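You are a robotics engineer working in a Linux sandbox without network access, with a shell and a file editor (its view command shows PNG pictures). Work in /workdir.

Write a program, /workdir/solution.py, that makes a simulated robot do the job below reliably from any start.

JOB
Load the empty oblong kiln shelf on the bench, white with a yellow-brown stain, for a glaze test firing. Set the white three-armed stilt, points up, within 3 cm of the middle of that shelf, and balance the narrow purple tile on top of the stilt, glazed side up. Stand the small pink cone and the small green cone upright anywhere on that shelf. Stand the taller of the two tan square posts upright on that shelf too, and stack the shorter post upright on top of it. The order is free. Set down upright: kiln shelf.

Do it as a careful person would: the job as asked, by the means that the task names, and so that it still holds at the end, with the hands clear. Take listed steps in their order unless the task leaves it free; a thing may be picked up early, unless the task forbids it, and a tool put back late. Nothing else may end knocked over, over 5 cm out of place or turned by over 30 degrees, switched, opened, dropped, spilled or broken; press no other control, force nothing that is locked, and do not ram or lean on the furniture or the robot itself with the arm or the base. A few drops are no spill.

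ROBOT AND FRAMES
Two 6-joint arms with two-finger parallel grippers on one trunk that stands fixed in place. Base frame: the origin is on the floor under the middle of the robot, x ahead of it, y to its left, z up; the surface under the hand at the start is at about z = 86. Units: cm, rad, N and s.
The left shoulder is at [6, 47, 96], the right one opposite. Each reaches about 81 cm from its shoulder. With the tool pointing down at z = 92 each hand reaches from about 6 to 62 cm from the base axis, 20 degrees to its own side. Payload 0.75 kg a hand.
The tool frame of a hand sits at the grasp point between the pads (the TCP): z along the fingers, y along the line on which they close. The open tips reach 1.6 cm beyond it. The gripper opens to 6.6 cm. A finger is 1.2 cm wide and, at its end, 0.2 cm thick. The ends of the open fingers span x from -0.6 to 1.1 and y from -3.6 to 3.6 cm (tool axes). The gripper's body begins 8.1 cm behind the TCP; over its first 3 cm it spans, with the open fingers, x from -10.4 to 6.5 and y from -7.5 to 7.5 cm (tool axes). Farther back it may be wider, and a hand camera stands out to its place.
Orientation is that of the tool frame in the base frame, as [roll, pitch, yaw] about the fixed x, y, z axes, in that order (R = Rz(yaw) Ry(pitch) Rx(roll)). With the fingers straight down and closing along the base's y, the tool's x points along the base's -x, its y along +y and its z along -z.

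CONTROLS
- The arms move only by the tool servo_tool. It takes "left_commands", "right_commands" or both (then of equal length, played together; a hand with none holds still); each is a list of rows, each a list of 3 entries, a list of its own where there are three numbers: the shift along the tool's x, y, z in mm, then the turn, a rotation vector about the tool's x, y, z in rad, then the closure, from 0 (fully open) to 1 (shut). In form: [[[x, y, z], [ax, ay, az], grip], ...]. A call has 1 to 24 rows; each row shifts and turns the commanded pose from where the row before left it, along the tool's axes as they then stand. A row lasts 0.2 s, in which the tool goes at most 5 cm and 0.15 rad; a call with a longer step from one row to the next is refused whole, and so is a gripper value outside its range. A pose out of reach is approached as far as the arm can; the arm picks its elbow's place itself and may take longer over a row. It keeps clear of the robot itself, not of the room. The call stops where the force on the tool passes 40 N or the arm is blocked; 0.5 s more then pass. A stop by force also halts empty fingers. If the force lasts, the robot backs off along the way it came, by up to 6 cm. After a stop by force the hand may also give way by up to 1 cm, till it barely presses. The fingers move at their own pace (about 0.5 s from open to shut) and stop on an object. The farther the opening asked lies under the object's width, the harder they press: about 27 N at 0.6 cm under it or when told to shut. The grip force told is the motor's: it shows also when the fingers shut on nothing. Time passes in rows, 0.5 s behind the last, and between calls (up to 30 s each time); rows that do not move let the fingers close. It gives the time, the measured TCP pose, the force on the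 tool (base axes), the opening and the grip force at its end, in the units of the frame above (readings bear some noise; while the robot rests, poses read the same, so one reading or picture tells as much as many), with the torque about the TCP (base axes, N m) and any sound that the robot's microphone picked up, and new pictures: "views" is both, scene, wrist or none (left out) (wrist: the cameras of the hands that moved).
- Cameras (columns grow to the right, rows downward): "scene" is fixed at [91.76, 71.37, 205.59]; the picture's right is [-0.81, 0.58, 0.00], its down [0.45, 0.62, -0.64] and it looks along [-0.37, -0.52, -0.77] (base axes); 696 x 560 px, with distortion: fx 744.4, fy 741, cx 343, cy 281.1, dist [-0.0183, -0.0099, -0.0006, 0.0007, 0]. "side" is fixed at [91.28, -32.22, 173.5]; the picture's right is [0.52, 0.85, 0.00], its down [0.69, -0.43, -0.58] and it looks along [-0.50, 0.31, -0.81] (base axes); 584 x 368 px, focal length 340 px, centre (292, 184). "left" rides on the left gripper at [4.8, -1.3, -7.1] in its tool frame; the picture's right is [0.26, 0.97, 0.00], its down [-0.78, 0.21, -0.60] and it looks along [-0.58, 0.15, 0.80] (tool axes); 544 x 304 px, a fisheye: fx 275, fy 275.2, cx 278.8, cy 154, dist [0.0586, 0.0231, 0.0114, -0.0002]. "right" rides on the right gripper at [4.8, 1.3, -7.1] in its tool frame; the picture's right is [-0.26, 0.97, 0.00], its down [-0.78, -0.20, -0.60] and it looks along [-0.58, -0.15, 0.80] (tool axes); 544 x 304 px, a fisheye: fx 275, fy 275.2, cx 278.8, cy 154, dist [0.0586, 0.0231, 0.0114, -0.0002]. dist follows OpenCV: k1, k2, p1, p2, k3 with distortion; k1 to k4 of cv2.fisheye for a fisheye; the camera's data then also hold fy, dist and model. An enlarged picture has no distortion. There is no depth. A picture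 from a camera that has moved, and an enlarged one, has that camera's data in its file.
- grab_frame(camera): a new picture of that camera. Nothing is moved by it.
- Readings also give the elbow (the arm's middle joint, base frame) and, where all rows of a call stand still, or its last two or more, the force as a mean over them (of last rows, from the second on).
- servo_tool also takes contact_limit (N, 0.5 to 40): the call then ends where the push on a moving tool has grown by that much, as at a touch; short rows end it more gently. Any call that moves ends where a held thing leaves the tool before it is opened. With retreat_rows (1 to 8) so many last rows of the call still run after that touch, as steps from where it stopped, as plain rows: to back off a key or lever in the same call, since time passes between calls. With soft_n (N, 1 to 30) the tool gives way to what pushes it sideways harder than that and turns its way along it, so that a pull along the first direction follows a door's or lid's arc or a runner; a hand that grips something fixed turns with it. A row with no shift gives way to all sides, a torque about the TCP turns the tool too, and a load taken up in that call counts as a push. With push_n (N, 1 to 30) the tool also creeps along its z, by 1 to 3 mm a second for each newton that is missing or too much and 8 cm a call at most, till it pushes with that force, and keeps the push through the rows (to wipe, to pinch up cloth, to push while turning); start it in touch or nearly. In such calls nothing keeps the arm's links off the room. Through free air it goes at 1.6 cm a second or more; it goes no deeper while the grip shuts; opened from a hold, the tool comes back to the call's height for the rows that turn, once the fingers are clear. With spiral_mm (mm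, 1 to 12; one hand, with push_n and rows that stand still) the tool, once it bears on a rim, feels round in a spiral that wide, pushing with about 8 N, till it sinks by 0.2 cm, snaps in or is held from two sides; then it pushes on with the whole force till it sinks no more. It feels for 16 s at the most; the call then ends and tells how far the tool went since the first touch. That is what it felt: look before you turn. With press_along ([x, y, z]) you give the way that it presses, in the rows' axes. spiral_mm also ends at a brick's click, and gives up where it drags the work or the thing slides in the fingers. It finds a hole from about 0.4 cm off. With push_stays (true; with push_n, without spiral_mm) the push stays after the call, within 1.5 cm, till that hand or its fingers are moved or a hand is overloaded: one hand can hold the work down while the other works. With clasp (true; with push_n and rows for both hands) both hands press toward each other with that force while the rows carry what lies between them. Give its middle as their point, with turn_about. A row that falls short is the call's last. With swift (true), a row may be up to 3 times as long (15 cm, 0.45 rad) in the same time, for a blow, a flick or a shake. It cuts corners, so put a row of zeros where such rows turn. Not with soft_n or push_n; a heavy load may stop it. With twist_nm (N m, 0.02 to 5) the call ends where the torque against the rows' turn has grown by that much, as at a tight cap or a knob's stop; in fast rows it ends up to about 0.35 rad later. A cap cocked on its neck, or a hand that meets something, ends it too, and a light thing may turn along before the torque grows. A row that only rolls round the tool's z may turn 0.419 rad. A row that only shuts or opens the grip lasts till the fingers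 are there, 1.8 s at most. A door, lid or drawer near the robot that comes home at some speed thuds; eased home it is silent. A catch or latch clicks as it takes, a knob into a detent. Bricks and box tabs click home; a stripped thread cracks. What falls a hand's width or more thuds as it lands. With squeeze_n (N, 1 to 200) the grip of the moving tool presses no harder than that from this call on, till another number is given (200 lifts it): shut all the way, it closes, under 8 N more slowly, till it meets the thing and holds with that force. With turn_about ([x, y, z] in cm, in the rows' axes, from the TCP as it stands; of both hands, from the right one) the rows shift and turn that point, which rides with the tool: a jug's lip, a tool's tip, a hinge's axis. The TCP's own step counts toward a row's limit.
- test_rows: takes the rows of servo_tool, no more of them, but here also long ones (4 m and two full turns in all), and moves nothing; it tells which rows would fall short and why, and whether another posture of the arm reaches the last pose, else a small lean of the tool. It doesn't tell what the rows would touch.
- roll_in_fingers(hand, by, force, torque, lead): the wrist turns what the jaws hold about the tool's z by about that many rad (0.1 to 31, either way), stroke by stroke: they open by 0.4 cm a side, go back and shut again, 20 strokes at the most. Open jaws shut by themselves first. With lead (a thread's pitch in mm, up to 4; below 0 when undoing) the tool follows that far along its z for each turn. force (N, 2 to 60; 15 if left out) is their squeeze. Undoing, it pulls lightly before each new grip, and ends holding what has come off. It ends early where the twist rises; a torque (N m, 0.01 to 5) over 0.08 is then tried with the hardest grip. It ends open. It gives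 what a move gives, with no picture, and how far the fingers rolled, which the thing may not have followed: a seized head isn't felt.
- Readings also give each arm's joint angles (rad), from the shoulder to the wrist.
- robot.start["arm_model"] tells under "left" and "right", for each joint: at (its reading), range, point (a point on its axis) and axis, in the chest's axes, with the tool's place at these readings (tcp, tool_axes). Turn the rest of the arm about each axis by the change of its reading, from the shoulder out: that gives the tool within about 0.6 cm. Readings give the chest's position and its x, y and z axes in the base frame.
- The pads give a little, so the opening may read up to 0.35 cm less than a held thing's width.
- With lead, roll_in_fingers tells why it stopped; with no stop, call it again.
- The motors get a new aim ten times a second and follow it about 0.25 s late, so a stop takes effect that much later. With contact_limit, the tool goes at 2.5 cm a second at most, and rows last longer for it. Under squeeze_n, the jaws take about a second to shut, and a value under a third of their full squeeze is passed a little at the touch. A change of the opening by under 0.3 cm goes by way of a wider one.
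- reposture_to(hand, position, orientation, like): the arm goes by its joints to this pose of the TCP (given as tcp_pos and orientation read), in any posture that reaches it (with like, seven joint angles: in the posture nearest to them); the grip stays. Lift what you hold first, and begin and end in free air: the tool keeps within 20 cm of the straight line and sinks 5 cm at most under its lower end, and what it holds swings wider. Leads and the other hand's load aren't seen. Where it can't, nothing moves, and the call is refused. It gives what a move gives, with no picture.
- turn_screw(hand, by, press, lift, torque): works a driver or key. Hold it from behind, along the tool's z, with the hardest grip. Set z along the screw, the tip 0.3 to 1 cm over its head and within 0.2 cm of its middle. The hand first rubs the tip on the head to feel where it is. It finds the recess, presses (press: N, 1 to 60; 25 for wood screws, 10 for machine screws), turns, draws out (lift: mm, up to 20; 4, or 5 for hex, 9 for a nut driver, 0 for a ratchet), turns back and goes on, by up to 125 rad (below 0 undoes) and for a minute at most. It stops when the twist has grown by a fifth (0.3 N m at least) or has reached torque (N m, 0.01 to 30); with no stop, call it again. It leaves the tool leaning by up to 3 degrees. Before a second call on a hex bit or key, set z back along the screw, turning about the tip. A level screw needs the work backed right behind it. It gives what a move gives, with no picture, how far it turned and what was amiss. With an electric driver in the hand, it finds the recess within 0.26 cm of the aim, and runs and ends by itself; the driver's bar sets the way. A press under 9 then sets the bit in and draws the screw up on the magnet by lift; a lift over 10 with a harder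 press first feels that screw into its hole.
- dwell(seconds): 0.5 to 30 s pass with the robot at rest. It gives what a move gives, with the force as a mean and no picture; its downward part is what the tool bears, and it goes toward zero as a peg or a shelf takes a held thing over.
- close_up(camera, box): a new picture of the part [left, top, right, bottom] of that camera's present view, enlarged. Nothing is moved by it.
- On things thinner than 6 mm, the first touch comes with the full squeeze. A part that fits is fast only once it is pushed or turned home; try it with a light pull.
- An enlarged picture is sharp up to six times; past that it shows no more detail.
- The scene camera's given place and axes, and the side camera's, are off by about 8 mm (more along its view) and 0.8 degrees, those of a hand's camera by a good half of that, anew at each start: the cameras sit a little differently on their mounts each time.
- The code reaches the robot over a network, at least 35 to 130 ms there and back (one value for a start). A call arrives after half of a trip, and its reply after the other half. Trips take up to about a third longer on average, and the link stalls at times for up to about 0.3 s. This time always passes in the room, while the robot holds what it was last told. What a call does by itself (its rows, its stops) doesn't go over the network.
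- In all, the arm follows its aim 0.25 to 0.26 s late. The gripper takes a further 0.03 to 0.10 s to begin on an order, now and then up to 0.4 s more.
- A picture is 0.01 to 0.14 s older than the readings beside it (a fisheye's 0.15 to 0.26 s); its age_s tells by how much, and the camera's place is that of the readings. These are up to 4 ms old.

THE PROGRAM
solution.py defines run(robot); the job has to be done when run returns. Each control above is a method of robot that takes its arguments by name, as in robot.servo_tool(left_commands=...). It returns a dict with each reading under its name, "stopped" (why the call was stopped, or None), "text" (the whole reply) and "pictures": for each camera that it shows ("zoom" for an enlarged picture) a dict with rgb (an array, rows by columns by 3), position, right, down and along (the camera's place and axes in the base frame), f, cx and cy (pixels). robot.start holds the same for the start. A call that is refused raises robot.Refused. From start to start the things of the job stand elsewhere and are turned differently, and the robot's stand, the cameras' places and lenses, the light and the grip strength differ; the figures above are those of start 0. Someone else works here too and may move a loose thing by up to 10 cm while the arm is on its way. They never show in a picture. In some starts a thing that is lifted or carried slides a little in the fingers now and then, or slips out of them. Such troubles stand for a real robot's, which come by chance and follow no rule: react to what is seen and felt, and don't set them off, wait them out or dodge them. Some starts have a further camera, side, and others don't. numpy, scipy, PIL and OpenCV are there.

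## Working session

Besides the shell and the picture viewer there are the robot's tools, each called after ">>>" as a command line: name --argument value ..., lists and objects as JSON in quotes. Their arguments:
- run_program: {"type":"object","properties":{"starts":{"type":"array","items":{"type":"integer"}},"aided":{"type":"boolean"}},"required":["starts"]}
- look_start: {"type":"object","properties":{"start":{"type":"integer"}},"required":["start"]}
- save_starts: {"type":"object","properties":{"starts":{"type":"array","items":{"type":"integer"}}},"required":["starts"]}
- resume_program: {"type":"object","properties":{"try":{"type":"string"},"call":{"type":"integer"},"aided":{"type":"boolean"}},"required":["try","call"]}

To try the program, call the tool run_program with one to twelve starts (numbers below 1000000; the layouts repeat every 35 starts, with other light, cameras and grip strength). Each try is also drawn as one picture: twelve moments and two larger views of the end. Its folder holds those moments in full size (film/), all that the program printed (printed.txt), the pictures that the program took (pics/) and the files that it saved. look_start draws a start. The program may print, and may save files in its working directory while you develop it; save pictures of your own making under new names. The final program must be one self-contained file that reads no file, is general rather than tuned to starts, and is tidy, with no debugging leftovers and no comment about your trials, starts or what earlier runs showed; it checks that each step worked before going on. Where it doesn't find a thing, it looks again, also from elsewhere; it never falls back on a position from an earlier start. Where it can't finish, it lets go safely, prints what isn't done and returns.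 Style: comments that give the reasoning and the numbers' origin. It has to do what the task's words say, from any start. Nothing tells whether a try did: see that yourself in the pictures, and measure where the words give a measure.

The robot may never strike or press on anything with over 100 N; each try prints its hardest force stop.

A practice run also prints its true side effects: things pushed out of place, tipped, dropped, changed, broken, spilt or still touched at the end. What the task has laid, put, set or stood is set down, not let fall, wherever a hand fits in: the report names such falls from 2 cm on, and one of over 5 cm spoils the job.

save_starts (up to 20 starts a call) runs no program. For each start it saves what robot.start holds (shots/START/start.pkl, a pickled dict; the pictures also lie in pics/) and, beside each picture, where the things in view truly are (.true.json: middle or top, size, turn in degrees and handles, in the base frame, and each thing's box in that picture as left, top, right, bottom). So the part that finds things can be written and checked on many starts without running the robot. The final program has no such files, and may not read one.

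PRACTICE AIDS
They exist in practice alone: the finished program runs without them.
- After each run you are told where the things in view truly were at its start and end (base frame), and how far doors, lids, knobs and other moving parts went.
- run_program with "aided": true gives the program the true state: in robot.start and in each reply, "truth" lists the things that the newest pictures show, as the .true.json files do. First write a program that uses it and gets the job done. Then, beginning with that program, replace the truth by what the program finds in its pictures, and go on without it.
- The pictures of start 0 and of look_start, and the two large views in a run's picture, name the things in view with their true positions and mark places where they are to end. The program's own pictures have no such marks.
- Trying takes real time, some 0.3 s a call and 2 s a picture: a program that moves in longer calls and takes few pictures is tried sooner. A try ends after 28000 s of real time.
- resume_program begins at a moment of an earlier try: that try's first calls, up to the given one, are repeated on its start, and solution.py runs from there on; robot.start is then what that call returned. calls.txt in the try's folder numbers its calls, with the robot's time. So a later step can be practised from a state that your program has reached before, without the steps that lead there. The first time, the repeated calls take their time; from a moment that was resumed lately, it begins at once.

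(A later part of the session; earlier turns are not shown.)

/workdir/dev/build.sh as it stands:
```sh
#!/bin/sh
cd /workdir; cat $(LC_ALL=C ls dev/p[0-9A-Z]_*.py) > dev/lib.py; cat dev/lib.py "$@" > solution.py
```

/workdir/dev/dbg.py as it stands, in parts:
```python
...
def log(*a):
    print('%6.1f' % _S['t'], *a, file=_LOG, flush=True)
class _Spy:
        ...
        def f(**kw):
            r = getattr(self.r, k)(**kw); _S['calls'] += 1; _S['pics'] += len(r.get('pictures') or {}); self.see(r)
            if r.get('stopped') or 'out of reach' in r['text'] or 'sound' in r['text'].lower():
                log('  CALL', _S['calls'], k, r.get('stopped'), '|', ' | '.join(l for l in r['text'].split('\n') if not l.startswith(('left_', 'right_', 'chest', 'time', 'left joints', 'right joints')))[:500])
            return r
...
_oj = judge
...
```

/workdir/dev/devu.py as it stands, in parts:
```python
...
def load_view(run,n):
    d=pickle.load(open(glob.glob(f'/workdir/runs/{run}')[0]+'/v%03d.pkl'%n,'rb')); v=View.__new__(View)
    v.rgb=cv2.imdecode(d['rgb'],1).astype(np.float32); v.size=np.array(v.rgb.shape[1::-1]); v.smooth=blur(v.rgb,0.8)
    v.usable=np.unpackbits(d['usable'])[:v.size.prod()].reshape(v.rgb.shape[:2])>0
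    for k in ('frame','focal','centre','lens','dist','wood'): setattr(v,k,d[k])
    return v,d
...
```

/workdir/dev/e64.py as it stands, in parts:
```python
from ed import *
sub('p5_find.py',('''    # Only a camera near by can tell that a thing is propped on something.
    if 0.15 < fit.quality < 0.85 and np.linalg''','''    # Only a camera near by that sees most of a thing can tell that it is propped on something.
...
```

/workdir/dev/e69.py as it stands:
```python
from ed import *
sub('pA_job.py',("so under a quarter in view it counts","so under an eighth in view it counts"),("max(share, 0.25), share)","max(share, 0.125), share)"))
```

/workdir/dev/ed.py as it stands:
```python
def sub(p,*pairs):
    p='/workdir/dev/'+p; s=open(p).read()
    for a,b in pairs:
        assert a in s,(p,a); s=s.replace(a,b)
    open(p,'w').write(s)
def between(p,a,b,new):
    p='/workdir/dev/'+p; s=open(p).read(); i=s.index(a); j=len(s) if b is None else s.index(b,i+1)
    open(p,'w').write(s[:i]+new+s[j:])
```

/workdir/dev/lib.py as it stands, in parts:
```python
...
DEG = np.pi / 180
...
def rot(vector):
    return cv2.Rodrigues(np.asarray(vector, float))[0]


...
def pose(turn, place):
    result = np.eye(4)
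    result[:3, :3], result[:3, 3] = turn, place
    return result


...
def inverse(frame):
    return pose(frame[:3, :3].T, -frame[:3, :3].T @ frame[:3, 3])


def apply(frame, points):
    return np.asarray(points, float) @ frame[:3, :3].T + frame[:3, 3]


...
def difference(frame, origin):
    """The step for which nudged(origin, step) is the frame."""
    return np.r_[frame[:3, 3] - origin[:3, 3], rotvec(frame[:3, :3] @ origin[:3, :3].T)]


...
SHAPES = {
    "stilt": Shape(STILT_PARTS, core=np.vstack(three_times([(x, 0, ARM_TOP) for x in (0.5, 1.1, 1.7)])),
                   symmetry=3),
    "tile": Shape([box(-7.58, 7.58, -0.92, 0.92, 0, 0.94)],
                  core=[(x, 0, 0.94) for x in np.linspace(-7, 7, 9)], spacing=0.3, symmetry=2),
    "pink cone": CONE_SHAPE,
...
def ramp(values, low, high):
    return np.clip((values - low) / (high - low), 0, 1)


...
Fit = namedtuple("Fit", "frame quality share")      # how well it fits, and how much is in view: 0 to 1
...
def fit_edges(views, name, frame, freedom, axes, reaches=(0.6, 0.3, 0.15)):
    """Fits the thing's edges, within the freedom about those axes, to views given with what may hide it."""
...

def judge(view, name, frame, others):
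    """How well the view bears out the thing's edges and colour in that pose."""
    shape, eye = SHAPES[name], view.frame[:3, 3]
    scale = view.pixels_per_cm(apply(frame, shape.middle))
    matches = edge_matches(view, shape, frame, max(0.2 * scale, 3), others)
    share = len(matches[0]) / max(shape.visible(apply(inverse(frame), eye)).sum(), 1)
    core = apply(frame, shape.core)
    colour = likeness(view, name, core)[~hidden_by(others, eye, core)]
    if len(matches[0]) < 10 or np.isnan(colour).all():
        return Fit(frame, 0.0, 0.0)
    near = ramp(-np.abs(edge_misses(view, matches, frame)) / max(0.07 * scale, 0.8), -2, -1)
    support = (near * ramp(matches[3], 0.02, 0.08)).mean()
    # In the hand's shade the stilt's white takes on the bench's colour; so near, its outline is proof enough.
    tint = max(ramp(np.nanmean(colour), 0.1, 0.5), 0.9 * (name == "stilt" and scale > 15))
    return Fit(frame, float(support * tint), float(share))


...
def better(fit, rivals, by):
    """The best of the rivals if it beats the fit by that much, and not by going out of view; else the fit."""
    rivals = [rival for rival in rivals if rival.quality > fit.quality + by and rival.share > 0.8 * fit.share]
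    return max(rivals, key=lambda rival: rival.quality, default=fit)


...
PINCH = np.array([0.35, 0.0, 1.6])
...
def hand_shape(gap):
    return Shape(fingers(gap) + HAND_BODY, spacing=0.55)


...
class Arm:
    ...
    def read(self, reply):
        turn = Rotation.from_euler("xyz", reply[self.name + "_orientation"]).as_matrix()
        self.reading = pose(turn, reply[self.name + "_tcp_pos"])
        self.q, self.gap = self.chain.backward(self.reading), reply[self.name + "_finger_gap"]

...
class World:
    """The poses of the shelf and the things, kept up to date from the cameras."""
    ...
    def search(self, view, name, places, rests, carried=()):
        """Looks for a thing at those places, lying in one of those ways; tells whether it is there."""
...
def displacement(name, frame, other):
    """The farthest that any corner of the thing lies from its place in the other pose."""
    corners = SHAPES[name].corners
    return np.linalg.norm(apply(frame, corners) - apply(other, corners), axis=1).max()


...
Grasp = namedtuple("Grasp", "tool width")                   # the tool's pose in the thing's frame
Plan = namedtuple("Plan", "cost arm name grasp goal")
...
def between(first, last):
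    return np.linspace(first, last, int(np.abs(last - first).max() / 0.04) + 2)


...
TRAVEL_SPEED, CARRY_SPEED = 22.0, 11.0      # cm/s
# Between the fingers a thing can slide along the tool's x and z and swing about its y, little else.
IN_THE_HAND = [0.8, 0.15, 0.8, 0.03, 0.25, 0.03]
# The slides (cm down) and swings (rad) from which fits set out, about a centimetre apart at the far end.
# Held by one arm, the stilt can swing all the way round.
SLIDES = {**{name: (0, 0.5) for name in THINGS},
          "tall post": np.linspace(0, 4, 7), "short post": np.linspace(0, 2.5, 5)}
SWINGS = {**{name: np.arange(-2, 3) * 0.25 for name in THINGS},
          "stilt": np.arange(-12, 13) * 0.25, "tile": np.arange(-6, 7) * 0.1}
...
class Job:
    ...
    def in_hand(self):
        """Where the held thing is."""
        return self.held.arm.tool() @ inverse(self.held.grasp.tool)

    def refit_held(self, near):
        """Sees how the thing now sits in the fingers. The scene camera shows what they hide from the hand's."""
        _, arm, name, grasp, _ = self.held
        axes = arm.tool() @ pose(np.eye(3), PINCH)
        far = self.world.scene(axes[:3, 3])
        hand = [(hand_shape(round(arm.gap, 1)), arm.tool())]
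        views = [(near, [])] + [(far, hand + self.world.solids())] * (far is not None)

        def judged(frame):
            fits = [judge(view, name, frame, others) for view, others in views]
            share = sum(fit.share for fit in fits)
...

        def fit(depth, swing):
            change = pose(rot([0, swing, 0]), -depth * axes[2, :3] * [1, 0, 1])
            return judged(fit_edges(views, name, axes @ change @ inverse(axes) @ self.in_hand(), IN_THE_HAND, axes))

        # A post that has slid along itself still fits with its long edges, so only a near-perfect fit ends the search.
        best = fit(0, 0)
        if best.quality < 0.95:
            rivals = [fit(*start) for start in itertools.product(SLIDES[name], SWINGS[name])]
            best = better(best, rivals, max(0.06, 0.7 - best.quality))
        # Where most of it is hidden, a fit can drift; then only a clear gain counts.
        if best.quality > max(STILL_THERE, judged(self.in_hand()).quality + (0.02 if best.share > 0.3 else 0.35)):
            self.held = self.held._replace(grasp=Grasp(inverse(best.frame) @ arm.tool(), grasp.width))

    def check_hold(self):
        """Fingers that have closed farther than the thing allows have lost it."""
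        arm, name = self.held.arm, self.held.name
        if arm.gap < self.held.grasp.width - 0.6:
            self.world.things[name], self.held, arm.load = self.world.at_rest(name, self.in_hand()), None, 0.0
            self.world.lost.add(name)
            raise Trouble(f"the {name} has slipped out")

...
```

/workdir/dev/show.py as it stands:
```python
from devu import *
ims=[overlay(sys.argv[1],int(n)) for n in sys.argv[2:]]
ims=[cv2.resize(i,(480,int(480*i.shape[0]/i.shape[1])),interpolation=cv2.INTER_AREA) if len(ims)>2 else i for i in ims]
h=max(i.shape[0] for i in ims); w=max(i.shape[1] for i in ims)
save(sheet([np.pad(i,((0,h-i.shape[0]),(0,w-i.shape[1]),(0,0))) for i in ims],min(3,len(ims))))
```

View /workdir/dev/v.png

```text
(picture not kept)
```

```bash
cd /workdir; cat dev/p7_arm.py; cat dev/slides.py
```

```text
# ---------------------------------------------------------------------------
# The hand, in its tool frame, measured in close-ups
# ---------------------------------------------------------------------------

OPEN = 6.6
# The pads slope back by 5 degrees, so the fingers hold with the edges of their tips, which are 1 cm
# long. This is the middle between those edges.
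PINCH = np.array([0.35, 0.0, 1.6])
# Slices through a finger: z, the span in x, and the span in y counted from the tip's inner edge.
FINGER = [(1.61, -0.13, 0.83, 0.01, 0.2), (-2.4, -1.55, 1.66, 0.39, 1.9), (-3.6, -2.0, 1.95, 0.5, 2.35),
          (-5.2, -2.75, 2.9, 0.62, 2.6), (-7.5, -2.1, 2.1, 0.7, 2.7)]
# The rail, the wrist and the two camera housings, each with 0.5 cm to spare.
HAND_BODY = [box(-2.7, 2.7, -8, 8, -10.8, -7.2), np.vstack([ring(4.2, -22.5), ring(4.2, -10)])] + [
    [(x, y, z) for x, z in profile for y in (-2.9, 2.9)] for profile in (
        [(2, -7.5), (5.7, -6.2), (6.9, -8), (5.5, -9.6), (2, -9.6)],
        [(-4, -8.3), (-10.4, -8.8), (-12.1, -12), (-7.6, -14.5), (-2, -13.5)])]


def fingers(gap, slices=FINGER):
    return [[(x, side * (gap / 2 + y), z) for z, x0, x1, y0, y1 in slices for x in (x0, x1) for y in (y0, y1)]
            for side in (-1, 1)]


@functools.cache
def hand_shape(gap):
    return Shape(fingers(gap) + HAND_BODY, spacing=0.55)


def fit_mount(view, gap):
    """Where a hand's camera sits, from the outlines of the open fingers; None if they don't show.

    The view's frame is the camera's given pose in the tool frame, which may be off by over a centimetre.
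    """
    shape, given = Shape(fingers(gap, FINGER[:2]), spacing=0.12), view.frame
    shape.blunt[:] = True
    # The model's cut through the fingers is no real edge.
    cut = FINGER[1][0] + 0.05
    seen = shape.visible(given[:3, 3]) & (shape.points[:, 2] > cut)
    points, outward = shape.points[seen], np.cross(shape.tangents[seen], shape.points[seen] - given[:3, 3])
    outward *= 0.12 * np.sign((outward * (shape.first + shape.second)[seen]).sum(1, keepdims=True)) / np.linalg.norm(
        outward, axis=1, keepdims=True)
    # A rough search first, for the shifts that put black just inside the outline and light just outside.
    shifts = np.array(list(itertools.product(np.arange(-1.8, 1.81, 0.18), repeat=3)))
    level = np.log(view.smooth.max(-1) + 25)
    inside, outside = (sample(level, view.project(points + side * outward - shifts[:, None])) for side in (-1, 1))
    best = (0.85, None)
    for shift in shifts[np.argsort(-ramp(outside - inside, 0, 0.6).mean(1))[[0, 3, 8, 20]]]:
        x = np.r_[shift, np.zeros(3)]
        for reach in (7, 5, 3):
            view.frame = nudged(given, x)
            matches = edge_matches(view, shape, np.eye(4), reach)
            matches = tuple(part[matches[0][:, 2] > cut] for part in matches)
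            found = strong(matches, 0.2)
            x, _ = robust_fit(lambda p: edge_misses(view, found, np.eye(4), nudged(given, p)), x,
                              [0.5] * 3 + [0.008] * 3, max(0.15 * reach, 0.5), 4)
        share = (np.abs(edge_misses(view, found, np.eye(4), nudged(given, x))) < 0.8).sum() / len(points)
        if share > best[0]:
            best = (share, nudged(given, x))
    return best[1]


# ---------------------------------------------------------------------------
# Driving an arm
# ---------------------------------------------------------------------------

class Trouble(Exception):
    """A step did not go as planned; the job goes on from a fresh look."""


# How far the six joints' zeros and the scene camera's frame (shift, turn) may be off.
CALIBRATION_SPREAD = np.array([0.04, 0.02, 0.02, 0.06, 0.04, 0.05, 2.5, 2.5, 0.2, 0.003, 0.003, 0.015])
MOST_LEAD = 0.015       # rad a joint, which presses with 15 to 25 N


class Arm:
    """One arm: what it was last told, what its motors read, and where its tool truly is.

    Postures are motor readings. Poses are in the scene camera's frame, in which the things are known.
    """

    def __init__(self, robot, name):
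        self.robot, self.name = robot, name
        self.chain = Chain(robot.start["arm_model"][name], robot.start["chest position"])
        self.read(robot.start)
        self.told, self.grip, self.load = self.reading, 0.0, 0.0
        self.given_mount = inverse(self.reading) @ View(robot.start["pictures"][name]).frame
        # Per joint: the way it last went, where it last went on, and what its aim must lead it by.
        self.way, self.anchor, self.lead = np.zeros(6), self.q.copy(), np.zeros(6)
        self.offsets, self.base, self.mount, self.sightings = np.zeros(6), np.eye(4), None, []
        self.in_step, self.mishaps = False, []

    def read(self, reply):
        turn = Rotation.from_euler("xyz", reply[self.name + "_orientation"]).as_matrix()
        self.reading = pose(turn, reply[self.name + "_tcp_pos"])
        self.q, self.gap = self.chain.backward(self.reading), reply[self.name + "_finger_gap"]

    def tool(self, q=None):
        return self.base @ self.chain.forward((self.q if q is None else q) + self.offsets)[0]

    def posture(self, tool):
        return self.chain.backward(inverse(self.base) @ tool) - self.offsets

    def calibrate(self, tool, covariance):
        """Takes in a sighting of the tool's true pose. The readings' error is a fixed angle a joint."""
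        floor = np.diag([0.06] * 3 + [0.0015] * 3) ** 2
        self.sightings.append((self.q, tool, np.linalg.inv(np.linalg.cholesky(covariance + floor))))
        postures = np.array([sighting[0] for sighting in self.sightings])

        def residuals(x):
            tools = nudged(np.eye(4), x[6:]) @ self.chain.forward(postures + x[:6])[0]
            return np.concatenate([weight @ difference(seen, model)
                                   for model, (_, seen, weight) in zip(tools, self.sightings)])

        # Unweighted rounds first: at the outset every sighting looks like an outlier.
        x, _ = robust_fit(lambda p: residuals(p) / 5, np.zeros(12), CALIBRATION_SPREAD, 10, 1)
        x, _ = robust_fit(residuals, x, CALIBRATION_SPREAD, 1.5, 6)
        self.offsets, self.base = x[:6], nudged(np.eye(4), x[6:])
        # What is left, such as the bending under a load, holds near this posture.
        model = self.tool()
        rest = floor @ np.linalg.solve(floor + covariance, difference(tool, model))
        self.base = nudged(model, rest) @ inverse(model) @ self.base

    def strain(self, q):
        """Per joint, the aim that makes up for gravity, and how far friction holds the joint back.

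        Both grow with the levers; the factors, in mrad, are a least-squares fit of aim less reading.
        """
        frame, elbow, wrist = self.chain.forward(np.r_[0, q[1:]])
        tool, elbow, wrist = np.array([frame[:3, 3], elbow, wrist]) - self.chain.shoulder
        upper, fore, hand = elbow[0], tool[0] - elbow[0], tool[0] - wrist[0]
        sag = [0, -0.62 * upper - 0.35 * fore - 0.38 * self.load * tool[0], -(0.17 + 0.16 * self.load) * fore,
               0.44 * self.chain.mirror * tool[1], -(0.21 + 1.2 * self.load) * hand, 0]
        return 1e-3 * np.array([sag, [2.7, 10.0 + 0.32 * upper + 0.1 * fore, 6.4, 1.1, 3.0, 2.6]])

    def get_in_step(self):
        """Rows count from the pose last commanded, which no reading tells; this makes it a known one."""
        aim = self.q + self.strain(self.q)[0]
        target = self.chain.forward(aim)[0]
        self.read(self.robot.reposture_to(
            hand=self.name, position=target[:3, 3].tolist(), like=np.insert(aim, 2, 0).tolist(),
            orientation=Rotation.from_matrix(target[:3, :3]).as_euler("xyz").tolist()))
        self.told, self.in_step = target, True

    def lose_step(self, why):
        """After a stop, the robot counts further rows from about where the tool is."""
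        self.told, self.in_step = self.reading, False
        raise Trouble(why)

    def send(self, rows):
        in_step, self.in_step = self.in_step, False
        for first in range(0, len(rows), 24):
            reply = self.robot.servo_tool(**{self.name + "_commands": rows[first:first + 24]})
            self.read(reply)
            if reply["stopped"] or "out of reach" in reply["text"]:
                self.lose_step(reply["stopped"] or f"the {self.name} arm fell short")
        self.in_step = in_step

    def rest_rows(self, count):
        return [[[0, 0, 0], [0, 0, 0], self.grip]] * count

    def play(self, postures, rest):
        """One row a posture. Each joint is aimed beyond it by the friction of the way it goes."""
        # Told to pass a joint's end, or to straighten the elbow beyond 0.6 rad, the robot would stop short
        # without a word and count further rows from there.
        low, high = self.chain.limits.T + [[0.04], [-0.04]]
        low[2] = 0.62
        rows, self.anchor, postures = [], self.q.copy(), np.clip(postures, low, high)
        for q in postures:
            # A step of the encoders, 1.5 mrad, is no reason to turn round.
            moved = np.abs(q - self.anchor) > 0.0016
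            self.way[moved], self.anchor[moved] = np.sign(q - self.anchor)[moved], q[moved]
            sag, friction = self.strain(q)
            target = self.chain.forward(np.clip(q + sag + self.way * friction + self.lead, low, high))[0]
            step = difference(target, self.told)
            parts = int(max(np.linalg.norm(step[:3]) / 4.9, np.linalg.norm(step[3:]) / 0.147)) + 1
            for _ in range(parts):
                axes = self.told[:3, :3].T
                rows.append([(10 * axes @ step[:3] / parts).tolist(), (axes @ step[3:] / parts).tolist(), self.grip])
                self.told = nudged(self.told, step / parts)
        self.send(rows + self.rest_rows(rest))
        # Friction and sag leave the tool up to 1.5 cm and 2 degrees off.
        off = difference(self.reading, self.chain.forward(postures[-1])[0])
        if np.linalg.norm(off[:3]) > 3 or np.linalg.norm(off[3:]) > 4 * DEG:
            self.lose_step(f"the {self.name} arm is not where it was sent")

    def follow(self, path, speed, rest=0):
        """Along closely spaced postures, easing in and out, at up to `speed` cm/s or 0.03 rad a cm."""
        tools = self.chain.forward(path)[0]
        steps = np.array([difference(b, a) for a, b in zip(tools, tools[1:])])
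        lengths = np.r_[0, np.cumsum(1e-6 + np.maximum(np.linalg.norm(steps[:, :3], axis=1),
                                                       np.linalg.norm(steps[:, 3:], axis=1) / 0.03))]
        # Easing makes the fastest row 1.5 times the mean; a long way is split over calls.
        rows = 1.5 * lengths[-1] / (0.2 * speed)
        calls = int(rows / 19) + 1
        share = np.linspace(0, 1, int(rows / calls) + 3)[1:]
        self.lead *= 0.5
        for call in range(calls):
            at = (call + share ** 2 * (3 - 2 * share)) / calls * lengths[-1]
            postures = np.array([np.interp(at, lengths, joint) for joint in path.T]).T
            self.play(postures, rest if call == calls - 1 else 1)

    def line(self, tool):
        """Postures along the straight way from where the tool is to that pose."""
        start = self.tool()
        step = difference(tool, start)
        return self.posture(np.array([nudged(start, share * step) for share in np.linspace(0, 1, 12)]))

    def miss(self, tool):
        """From where the fingertips are to where that pose has them."""
        return apply(tool, PINCH) - apply(self.tool(), PINCH)

    def move(self, tool, speed=6.0, within=0.4, tries=3):
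        """Straight to the pose, then corrected till the fingertips are within that many cm of it."""
        goal = self.posture(tool)
        if np.abs(goal - self.q).max() > 0.02:
            self.follow(self.line(tool), speed, 2)
        elif np.linalg.norm(self.miss(tool)) > within:
            self.play([goal], 2)
        for _ in range(tries):
            if np.linalg.norm(self.miss(tool)) < within:
                break
            # A joint that fell short gets more lead; one that went too far mainly has to turn round.
            # The lead is bounded, as the hand may be standing on something.
            error = goal - self.q
            self.lead = (self.lead + np.where(error * self.way > 0, 0.8, 0.4) * error).clip(-MOST_LEAD, MOST_LEAD)
            self.play([goal], 2)
        if np.linalg.norm(self.miss(tool)) > within and np.abs(self.lead).max() > 0.8 * MOST_LEAD:
            # It does stand on something, and eases off so that the fingers can move without dragging.
            self.lead[:] = 0
            self.play([self.posture(shifted(self.tool(), 0.12 * UP))], 2)

    def open_to(self, gap):
        grip = float(np.clip(1 - gap / OPEN, 0, 1))
        if grip != self.grip:
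            self.grip = grip
            self.send(self.rest_rows(3))

    def picture(self):
        """A wide view from the hand, without distortion, with the fingers masked."""
        # The picture is up to 0.26 s old, and the arm creeps for about a second after a move.
        self.send(self.rest_rows(1))
        view = View(self.robot.close_up(camera=self.name, box=[60, 0, 484, 304])["pictures"]["zoom"])
        self.q = self.chain.backward(view.frame @ inverse(self.given_mount))
        view.frame = self.given_mount
        if self.mount is None and self.gap > 6:
            self.mount = fit_mount(view, self.gap)
        view.frame = self.given_mount if self.mount is None else self.mount
        # The fingers are black, and the bench shows through their frames.
        outline = grow(silhouette(view, Shape(fingers(self.gap)), np.eye(4)), 4)
        view.usable = ~grow(outline & (view.smooth.max(-1) < 75), 3)
        view.frame = self.tool() @ view.frame
        return view


import re,glob,sys,numpy as np
R={'stilt':3.0,'tile':7.6,'pink cone':1.7,'green cone':1.7,'tall post':2.4,'short post':2.2}
errs={}
for f in sorted(sum((glob.glob(f'/workdir/runs/{a}*/log.txt') for a in sys.argv[1:]),[])):
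    name=None;k=0;truth={}
    for l in open(f):
        m=re.search(r'PLAN (\w+( cone| post)?)',l)
        if m: name=m[1];k=0
        m=re.search(r'TRUTH (.*?) \[.* t(\d+|None) foot ([\d.]+)',l)
        if m: truth[m[1]]=(m[2],float(m[3]))
        m=re.search(r'look \w+ (v\d+)',l)
        if m: v=m[1]
        if 'in hand' in l:
            k+=1
            a,b=[np.array(x.split(),float) for x in re.findall(r'\[(.*?)\]',l)[:2]]
            m=re.search(r'\((\S+) (\S+) (\S+) y\S+?( t(\S+))?\)',l); t=float(m[5] or 0); foot=float(m[3])-R[name]*np.sin(np.radians(t))
            e=foot-truth[name][1]; te=t-float(truth[name][0] if truth[name][0]!='None' else 0); errs.setdefault(name,[]).append((e,te))
            if np.linalg.norm(a)>0.5 or np.linalg.norm(b)>6 or abs(e)>0.5 or abs(te)>5: print(f.split('/')[-2][4:],v,name,k,'ez %.1f et %.0f'%(e,te),l[17:125].rstrip())
for n,e in errs.items(): e=np.array(e); print(n,len(e),e.mean(0).round(2),e.std(0).round(2))
```

```bash
cd /workdir/dev; cp lib.py lib_old.py; cat > e70.py <<'EOF'
from ed import *
sub('p5_find.py',
('''def judge(view, name, frame, others):
    """How well the view bears out the thing's edges and colour in that pose."""''',
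'''def judge(view, name, frame, others, held=False):
    """How well the view bears out the thing's edges and colour in that pose."""'''),
('''    # In the hand's shade the stilt's white takes on the bench's colour; so near, its outline is proof enough.
    tint = max(ramp(np.nanmean(colour), 0.1, 0.5), 0.9 * (name == "stilt" and scale > 15))
''','''    # In the hand's shade a pale thing takes on the bench's colour; there its outline is proof enough.
    tint = max(ramp(np.nanmean(colour), 0.1, 0.5), 0.9 * (name == "stilt" and scale > 15), 0.75 * held)
'''))
sub('pA_job.py',
('''# Between the fingers a thing can slide along the tool's x and z and swing about its y, little else.
IN_THE_HAND = [0.8, 0.15, 0.8, 0.03, 0.25, 0.03]
''','''# Between the fingers a thing can slide along the tool's x and z and swing about its y, little else;
# but caught by its very end, it can also rock and twist.
IN_THE_HAND = [0.8, 0.15, 0.8, 0.03, 0.25, 0.03]
BY_ITS_END = [0.8, 0.3, 0.8, 0.15, 0.25, 0.15]
'''),
("fits = [judge(view, name, frame, others) for view, others in views]","fits = [judge(view, name, frame, others, held=True) for view, others in views]"),
('''        # A post that has slid along itself''','''        def shown_near(rival):
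            seen = judge(near, name, rival.frame, [], held=True)
            return seen.quality * seen.share

        # A post that has slid along itself'''),
('''            best = better(best, rivals, max(0.06, 0.7 - best.quality))
''','''            rivals.sort(key=lambda rival: -rival.quality)
            if rivals[0].quality < 0.8:
                rivals += [judged(fit_edges(views, name, rival.frame, BY_ITS_END, axes, (0.9, 0.6, 0.3, 0.15)))
                           for rival in rivals[:4]]
            # The distant camera must not overrule what the hand's own sees well.
            least = shown_near(best) - 0.08
            best = better(best, [rival for rival in rivals if shown_near(rival) > least], max(0.06, 0.7 - best.quality))
'''))
EOF
python e70.py
python - <<'EOF'
import re
p='/workdir/dev/dbg.py'; s=open(p).read()
s=s.replace("def judge(view, name, frame, others):\n    r = _oj(view, name, frame, others);","def judge(view, name, frame, others, held=False):\n    r = _oj(view, name, frame, others, held);")
open(p,'w').write(s)
EOF
cd ..; sh dev/build.sh dev/dbg.py; cd dev
cat > an60.py <<'EOF'
# in-hand refit, old against new code, on logged views: an60.py <run glob> [view numbers]
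from devu import *
import lib, lib_old, re, os
def refit(L,near,far,d):
    name,frame,T=d['held']
    class A:
        gap=d['gap']
        def tool(s): return T
    job=L.Job.__new__(L.Job); job.world=L.World(None); job.world.things=d['things']; job.world.scene=lambda *a: far
    job.held=L.Plan(0,A(),name,L.Grasp(inverse(frame)@T,1),None); t=time.process_time(); job.refit_held(near); return job.in_hand(),time.process_time()-t
def desc(name,f,was):
    return 'd %.1f t %4.1f foot %.1f'%(displacement(name,f,was),np.degrees(np.arccos(min(f[2,2],1))),apply(f,SHAPES[name].corners)[:,2].min())
n=0;diff=0
for folder in sorted(glob.glob('/workdir/runs/'+sys.argv[1])):
    run=folder.split('/')[-1]; L=open(folder+'/log.txt').read().split('\n'); lv=sv=None; truth={}
    for l in L:
        m=re.search(r'TRUTH (.+?) \[(.*?)\] y(\S+) t(\S+) foot (\S+)',l)
        if m: truth[m[1]]=(m[4],m[5])
        m=re.search(r' look \w+ v(\d+)',l)
        if m: lv,sv=int(m[1]),None
        m=re.search(r' scene v(\d+)',l)
        if m: sv=int(m[1])
        if 'in hand' in l and (len(sys.argv)<3 or str(lv) in sys.argv[2:]):
            near,d=load_view(run,lv); far=load_view(run,sv)[0] if sv else None; name,was,_=d['held']
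            (a,ta),(b,tb)=refit(lib_old,near,far,d),refit(lib,near,far,d); n+=1
            if len(sys.argv)>2 or displacement(name,a,b)>0.3:
                diff+=1; print(run,lv,name,'| old',desc(name,a,was),'%.1fs'%ta,'| new',desc(name,b,was),'%.1fs'%tb,'| true',truth.get(name),flush=True)
print(n,'looks,',diff,'differ')
EOF
export OMP_NUM_THREADS=1; timeout 200 python an60.py 030_start4552 61 63 65; timeout 200 python an60.py 030_start4330 55 57 59;  timeout 200 python an60.py 029_start4071 18 20
```

```text
030_start4552 61 tall post | old d 0.1 t  0.1 foot 88.1 0.1s | new d 0.1 t  0.1 foot 88.1 0.1s | true ('0', '88.2')
030_start4552 63 tall post | old d 0.0 t  0.2 foot 90.4 2.3s | new d 3.2 t  7.9 foot 87.6 2.7s | true ('8', '87.6')
030_start4552 65 tall post | old d 0.0 t  0.3 foot 90.9 2.1s | new d 0.0 t  0.3 foot 90.9 2.6s | true ('23', '88.2')
3 looks, 3 differ
030_start4330 55 green cone | old d 0.0 t  0.3 foot 90.5 0.7s | new d 0.0 t  0.3 foot 90.5 0.8s | true ('0', '90.4')
030_start4330 57 green cone | old d 2.2 t 21.8 foot 90.9 0.6s | new d 0.0 t  0.5 foot 91.5 0.7s | true ('0', '91.4')
030_start4330 59 green cone | old d 0.0 t 21.7 foot 91.0 0.6s | new d 0.0 t 21.7 foot 91.0 0.7s | true ('0', '91.4')
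3 looks, 3 differ
029_start4071 18 stilt | old d 0.0 t  0.3 foot 88.0 2.7s | new d 3.8 t 62.6 foot 86.5 3.3s | true ('1', '87.9')
029_start4071 20 stilt | old d 3.8 t 48.6 foot 86.0 3.6s | new d 3.9 t 52.7 foot 86.1 4.4s | true ('54', '86.0')
2 looks, 2 differ
```

```bash
cd /workdir/dev; cat > e71.py <<'EOF'
from ed import *
sub('p5_find.py',
('def judge(view, name, frame, others, held=False):','def judge(view, name, frame, others):'),
('''    # In the hand's shade a pale thing takes on the bench's colour; there its outline is proof enough.
    tint = max(ramp(np.nanmean(colour), 0.1, 0.5), 0.9 * (name == "stilt" and scale > 15), 0.75 * held)
''','''    # In the hand's shade the stilt's white takes on the bench's colour; so near, its outline is proof enough.
    tint = max(ramp(np.nanmean(colour), 0.1, 0.5), 0.9 * (name == "stilt" and scale > 15))
'''))
sub('pA_job.py',(", held=True)",")"))
sub('dbg.py',("def judge(view, name, frame, others, held=False):\n    r = _oj(view, name, frame, others, held);","def judge(view, name, frame, others):\n    r = _oj(view, name, frame, others);"))
EOF
python e71.py; cd ..; sh dev/build.sh dev/dbg.py; cd dev
export OMP_NUM_THREADS=1; timeout 200 python an60.py 030_start4552 61 63 65; timeout 200 python an60.py 030_start4330 55 57 59;  timeout 200 python an60.py 029_start4071 18 20; timeout 100 python show.py 029_start4071 18 19 20 21
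```

```text
030_start4552 61 tall post | old d 0.1 t  0.1 foot 88.1 0.1s | new d 0.1 t  0.1 foot 88.1 0.1s | true ('0', '88.2')
030_start4552 63 tall post | old d 0.0 t  0.2 foot 90.4 2.4s | new d 3.2 t  7.9 foot 87.6 2.9s | true ('8', '87.6')
030_start4552 65 tall post | old d 0.0 t  0.3 foot 90.9 2.3s | new d 0.0 t  0.3 foot 90.9 2.6s | true ('23', '88.2')
3 looks, 3 differ
030_start4330 55 green cone | old d 0.0 t  0.3 foot 90.5 0.8s | new d 0.0 t  0.3 foot 90.5 0.7s | true ('0', '90.4')
030_start4330 57 green cone | old d 2.2 t 21.8 foot 90.9 0.6s | new d 0.2 t  1.4 foot 91.3 0.7s | true ('0', '91.4')
030_start4330 59 green cone | old d 0.0 t 21.7 foot 91.0 0.7s | new d 0.0 t 21.7 foot 91.0 0.7s | true ('0', '91.4')
3 looks, 3 differ
029_start4071 18 stilt | old d 0.0 t  0.3 foot 88.0 2.9s | new d 3.8 t 62.6 foot 86.5 3.5s | true ('1', '87.9')
029_start4071 20 stilt | old d 3.8 t 48.6 foot 86.0 3.6s | new d 3.9 t 52.7 foot 86.1 4.3s | true ('54', '86.0')
2 looks, 2 differ
```

View /workdir/dev/v.png

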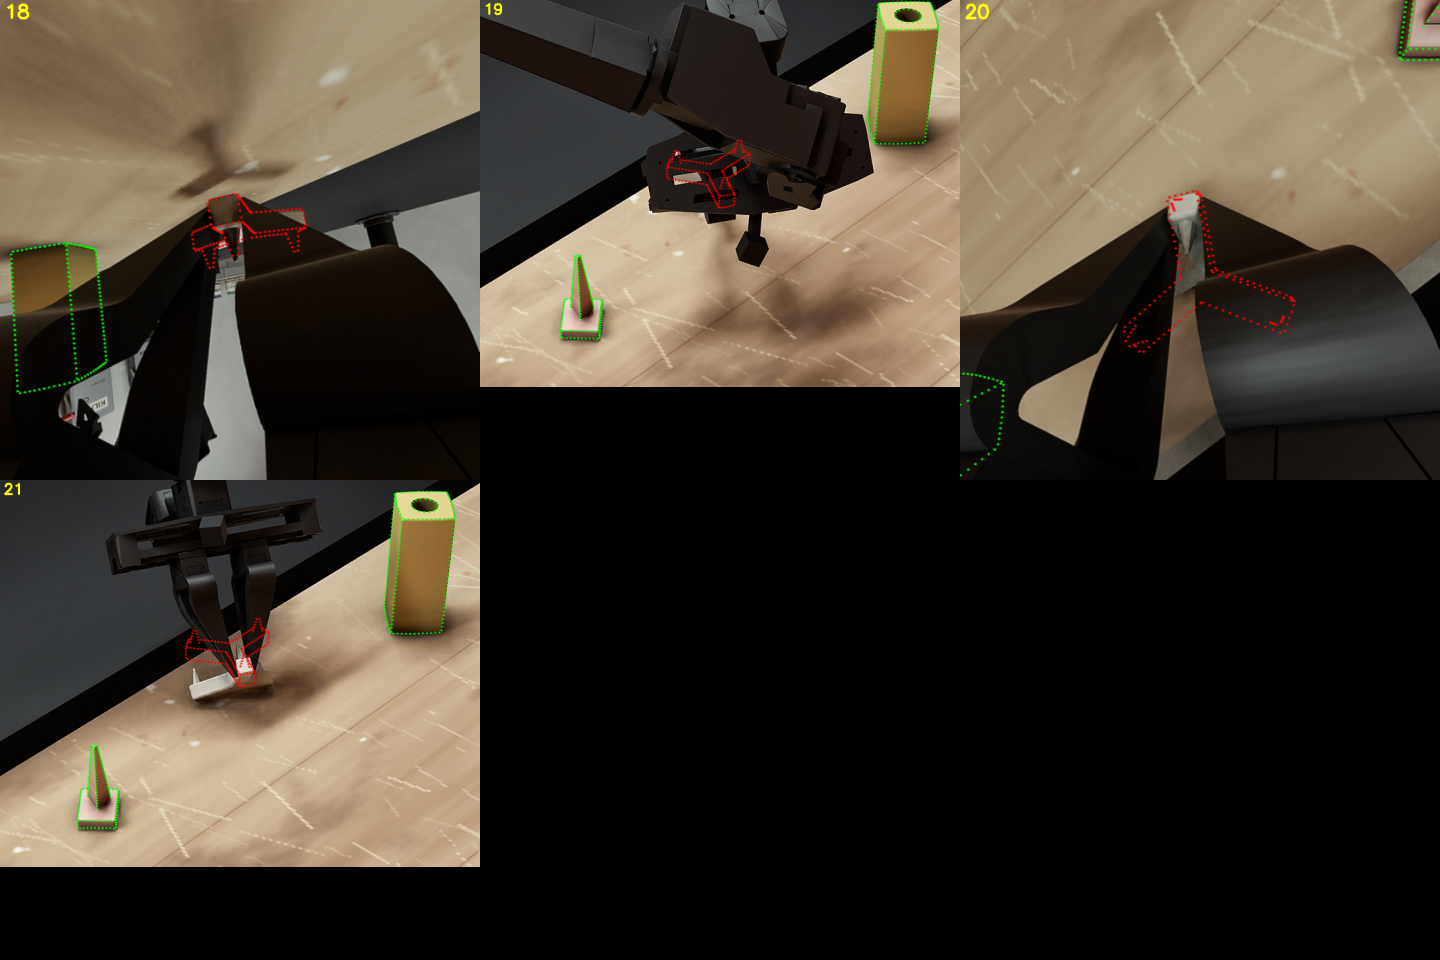

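```bash
cd /workdir/dev; cat > e72.py <<'EOF'
from ed import *
sub('pA_job.py',("# but caught by its very end, it can also rock and twist.","# but a post that hangs by its very end can also rock and twist."))
between('pA_job.py','        def judged(frame):','        # Where most of it is hidden',
'''        def judged(frame):
            fits = [judge(view, name, frame, others) for view, others in views]
            share = sum(fit.share for fit in fits)
            # A sliver fits almost anywhere, so under an eighth in view it counts for that much less.
            return Fit(frame, sum(fit.quality * fit.share for fit in fits) / max(share, 0.125), share)

        def fit(depth, swing, rock=0.0):
            change = pose(rot([rock, swing, 0]), -depth * axes[2, :3] * [1, 0, 1])
            frame = axes @ change @ inverse(axes) @ self.in_hand()
            return judged(fit_edges(views, name, frame, BY_ITS_END if rock else IN_THE_HAND, axes))

        def shown_near(frame):
            seen = judge(near, name, frame, [])
            return seen.quality * seen.share

        # A post that has slid along itself still fits with its long edges, so only a near-perfect fit ends the search.
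        best = fit(0, 0)
        if best.quality < 0.95:
            rivals = [fit(*start) for start in itertools.product(SLIDES[name], SWINGS[name])]
            if "post" in name and max(rival.quality for rival in rivals) < 0.8:
                rivals += [fit(*start) for start in itertools.product(SLIDES[name], SWINGS[name], (-0.12, 0.12))]
            # A leap needs a fair part in view, and the distant camera can't overrule what the hand's sees well.
            least = shown_near(best.frame) - 0.08
            rivals = [rival for rival in rivals if rival.share + best.share > 0.3 and shown_near(rival.frame) > least]
            best = better(best, rivals, max(0.06, 0.7 - best.quality))
''')
EOF
python e72.py; cd ..; sh dev/build.sh dev/dbg.py; cd dev;  awk 'length>120' lib.py
export OMP_NUM_THREADS=1; timeout 200 python an60.py 030_start4552 61 63 65; timeout 200 python an60.py 030_start4330 55 57 59;  timeout 200 python an60.py 029_start4071 18 20
(timeout 1500 python an60.py '030_*' > o1.txt 2>&1 &) ; (timeout 1500 python an60.py '029_*' > o2.txt 2>&1 &)
```

```text
030_start4552 61 tall post | old d 0.1 t  0.1 foot 88.1 0.1s | new d 0.1 t  0.1 foot 88.1 0.1s | true ('0', '88.2')
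030_start4552 63 tall post | old d 0.0 t  0.2 foot 90.4 2.1s | new d 0.0 t  0.2 foot 90.4 7.0s | true ('8', '87.6')
030_start4552 65 tall post | old d 0.0 t  0.3 foot 90.9 2.3s | new d 0.0 t  0.3 foot 90.9 6.9s | true ('23', '88.2')
3 looks, 3 differ
030_start4330 55 green cone | old d 0.0 t  0.3 foot 90.5 0.8s | new d 0.0 t  0.3 foot 90.5 0.8s | true ('0', '90.4')
030_start4330 57 green cone | old d 2.2 t 21.8 foot 90.9 0.7s | new d 0.2 t  1.4 foot 91.3 0.7s | true ('0', '91.4')
030_start4330 59 green cone | old d 0.0 t 21.7 foot 91.0 0.6s | new d 0.0 t 21.7 foot 91.0 0.7s | true ('0', '91.4')
3 looks, 3 differ
029_start4071 18 stilt | old d 0.0 t  0.3 foot 88.0 2.8s | new d 0.0 t  0.3 foot 88.0 3.0s | true ('1', '87.9')
029_start4071 20 stilt | old d 3.8 t 48.6 foot 86.0 3.6s | new d 3.8 t 48.6 foot 86.0 3.9s | true ('54', '86.0')
2 looks, 2 differ
```

```bash
cd /workdir/dev; ps aux | grep an60 | grep -v grep; cat o1.txt o2.txt; grep -n "def refit_held" -A42 pA_job.py
```

```text
agent    11964  0.0  0.0   7696  3172 ?        S    07:42   0:00 timeout 1500 python an60.py 030_*
agent    11966  0.0  0.0   7696  3260 ?        S    07:42   0:00 timeout 1500 python an60.py 029_*
030_start4330 57 green cone | old d 2.2 t 21.8 foot 90.9 0.7s | new d 0.2 t  1.4 foot 91.3 0.8s | true ('0', '91.4')
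167:    def refit_held(self, near):
168-        """Sees how the thing now sits in the fingers. The scene camera shows what they hide from the hand's."""
169-        _, arm, name, grasp, _ = self.held
170-        axes = arm.tool() @ pose(np.eye(3), PINCH)
171-        far = self.world.scene(axes[:3, 3])
172-        hand = [(hand_shape(round(arm.gap, 1)), arm.tool())]
173-        views = [(near, [])] + [(far, hand + self.world.solids())] * (far is not None)
174-
175-        def judged(frame):
176-            fits = [judge(view, name, frame, others) for view, others in views]
177-            share = sum(fit.share for fit in fits)
178-            # A sliver fits almost anywhere, so under an eighth in view it counts for that much less.
179-            return Fit(frame, sum(fit.quality * fit.share for fit in fits) / max(share, 0.125), share)
180-
181-        def fit(depth, swing, rock=0.0):
182-            change = pose(rot([rock, swing, 0]), -depth * axes[2, :3] * [1, 0, 1])
183-            frame = axes @ change @ inverse(axes) @ self.in_hand()
184-            return judged(fit_edges(views, name, frame, BY_ITS_END if rock else IN_THE_HAND, axes))
185-
186-        def shown_near(frame):
187-            seen = judge(near, name, frame, [])
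188-            return seen.quality * seen.share
189-
190-        # A post that has slid along itself still fits with its long edges, so only a near-perfect fit ends the search.
191-        best = fit(0, 0)
192-        if best.quality < 0.95:
193-            rivals = [fit(*start) for start in itertools.product(SLIDES[name], SWINGS[name])]
194-            if "post" in name and max(rival.quality for rival in rivals) < 0.8:
195-                rivals += [fit(*start) for start in itertools.product(SLIDES[name], SWINGS[name], (-0.12, 0.12))]
196-            # A leap needs a fair part in view, and the distant camera can't overrule what the hand's sees well.
197-            least = shown_near(best.frame) - 0.08
198-            rivals = [rival for rival in rivals if rival.share + best.share > 0.3 and shown_near(rival.frame) > least]
199-            best = better(best, rivals, max(0.06, 0.7 - best.quality))
200-        # Where most of it is hidden, a fit can drift; then only a clear gain counts.
201-        if best.quality > max(STILL_THERE, judged(self.in_hand()).quality + (0.02 if best.share > 0.3 else 0.35)):
202-            self.held = self.held._replace(grasp=Grasp(inverse(best.frame) @ arm.tool(), grasp.width))
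203-
204-    def check_hold(self):
205-        """Fingers that have closed farther than the thing allows have lost it."""
206-        arm, name = self.held.arm, self.held.name
207-        if arm.gap < self.held.grasp.width - 0.6:
208-            self.world.things[name], self.held, arm.load = self.world.at_rest(name, self.in_hand()), None, 0.0
209-            self.world.lost.add(name)
```

```bash
cd /workdir/dev; cat > an61.py <<'EOF'
from devu import *
import itertools
run='030_start4552'
for lv in (63,65):
    near,d=load_view(run,lv); far=load_view(run,lv+1)[0]; name,was,T=d['held']
    axes=T@pose(np.eye(3),PINCH); hand=[(hand_shape(round(d['gap'],1)),T)]
    views=[(near,[]),(far,hand+[(SHAPES[k],f) for k,f in d['things'].items()])]
    def judged(frame):
        fits=[judge(v,name,frame,o) for v,o in views]; s=sum(f.share for f in fits)
        return Fit(frame,sum(f.quality*f.share for f in fits)/max(s,.125),s)
    def show(tag,fits,t):
        fits=sorted(fits,key=lambda f:-f.quality)
        for f in fits[:3]:
            dd=difference(inverse(axes)@f.frame@inverse(was)@axes,np.eye(4))
            print(lv,tag,'q%.2f s%.2f'%f[1:],dd[:3],dd[3:]/DEG,'foot %.1f'%apply(f.frame,SHAPES[name].corners)[:,2].min(),'good',sum(f.quality>0.8 for f in fits),'%.1fs'%(time.process_time()-t))
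    def seed(depth,swing,rock=0):
        return axes@pose(rot([rock,swing,0]),-depth*axes[2,:3]*[1,0,1])@inverse(axes)@was
    for tag,free,reaches in (('wide',BY_ITS_END,(0.9,0.6,0.3,0.15)),('wider',BY_ITS_END,(1.2,0.9,0.6,0.3,0.15)),('free',[1,0.6,1,0.25,0.25,0.25],(1.2,0.8,0.5,0.3,0.15))):
        t=time.process_time(); show(tag,[judged(fit_edges(views,name,seed(*s),free,axes,reaches)) for s in itertools.product(SLIDES[name],SWINGS[name])],t)
EOF
OMP_NUM_THREADS=1 timeout 400 python an61.py
```

```text
63 wide q0.93 s1.51 [2.17 0.39 1.24] [-1.85  2.87  8.28] foot 87.6 good 3 3.3s
63 wide q0.92 s1.48 [2.3  0.4  1.31] [-1.34  2.07  8.7 ] foot 87.5 good 3 3.3s
63 wide q0.90 s1.51 [2.14 0.39 1.23] [-1.97  2.81  8.24] foot 87.7 good 3 3.3s
63 wider q0.96 s1.48 [2.3  0.39 1.27] [-1.32  2.76  8.56] foot 87.5 good 10 4.0s
63 wider q0.96 s1.48 [2.3  0.39 1.27] [-1.32  2.75  8.57] foot 87.5 good 10 4.0s
63 wider q0.93 s1.50 [2.18 0.39 1.24] [-1.8   2.86  8.29] foot 87.6 good 10 4.0s
63 free q0.95 s1.49 [2.24 0.39 1.26] [-1.6   2.79  8.45] foot 87.6 good 7 4.0s
63 free q0.94 s1.48 [2.3 0.4 1.3] [-1.48  2.31  8.68] foot 87.5 good 7 4.0s
63 free q0.93 s1.51 [2.17 0.39 1.24] [-1.83  2.87  8.27] foot 87.6 good 7 4.0s
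65 wide q0.61 s1.38 [ 1.22  0.15 -0.01] [ 2.85 25.29 -0.19] foot 89.7 good 0 3.1s
65 wide q0.56 s1.34 [ 2.39 -0.12  0.81] [ 2.98 16.9  -1.82] foot 88.2 good 0 3.1s
65 wide q0.47 s1.41 [1.76 0.14 0.65] [ 3.3  18.47 -1.76] foot 88.8 good 0 3.1s
65 wider q0.99 s1.29 [2.82 0.04 0.46] [ 2.29 23.35  1.91] foot 88.3 good 4 3.9s
65 wider q0.99 s1.29 [2.82 0.04 0.46] [ 2.3  23.37  1.9 ] foot 88.3 good 4 3.9s
65 wider q0.85 s1.31 [2.3  0.1  0.32] [ 2.74 24.52  0.22] foot 88.7 good 4 3.9s
65 free q0.99 s1.29 [2.82 0.04 0.46] [ 2.31 23.37  1.9 ] foot 88.3 good 3 3.8s
65 free q0.85 s1.31 [2.31 0.09 0.32] [ 2.75 24.53  0.23] foot 88.7 good 3 3.8s
65 free q0.84 s1.30 [2.17 0.12 0.29] [ 2.8  24.7  -0.06] foot 88.8 good 3 3.8s
```

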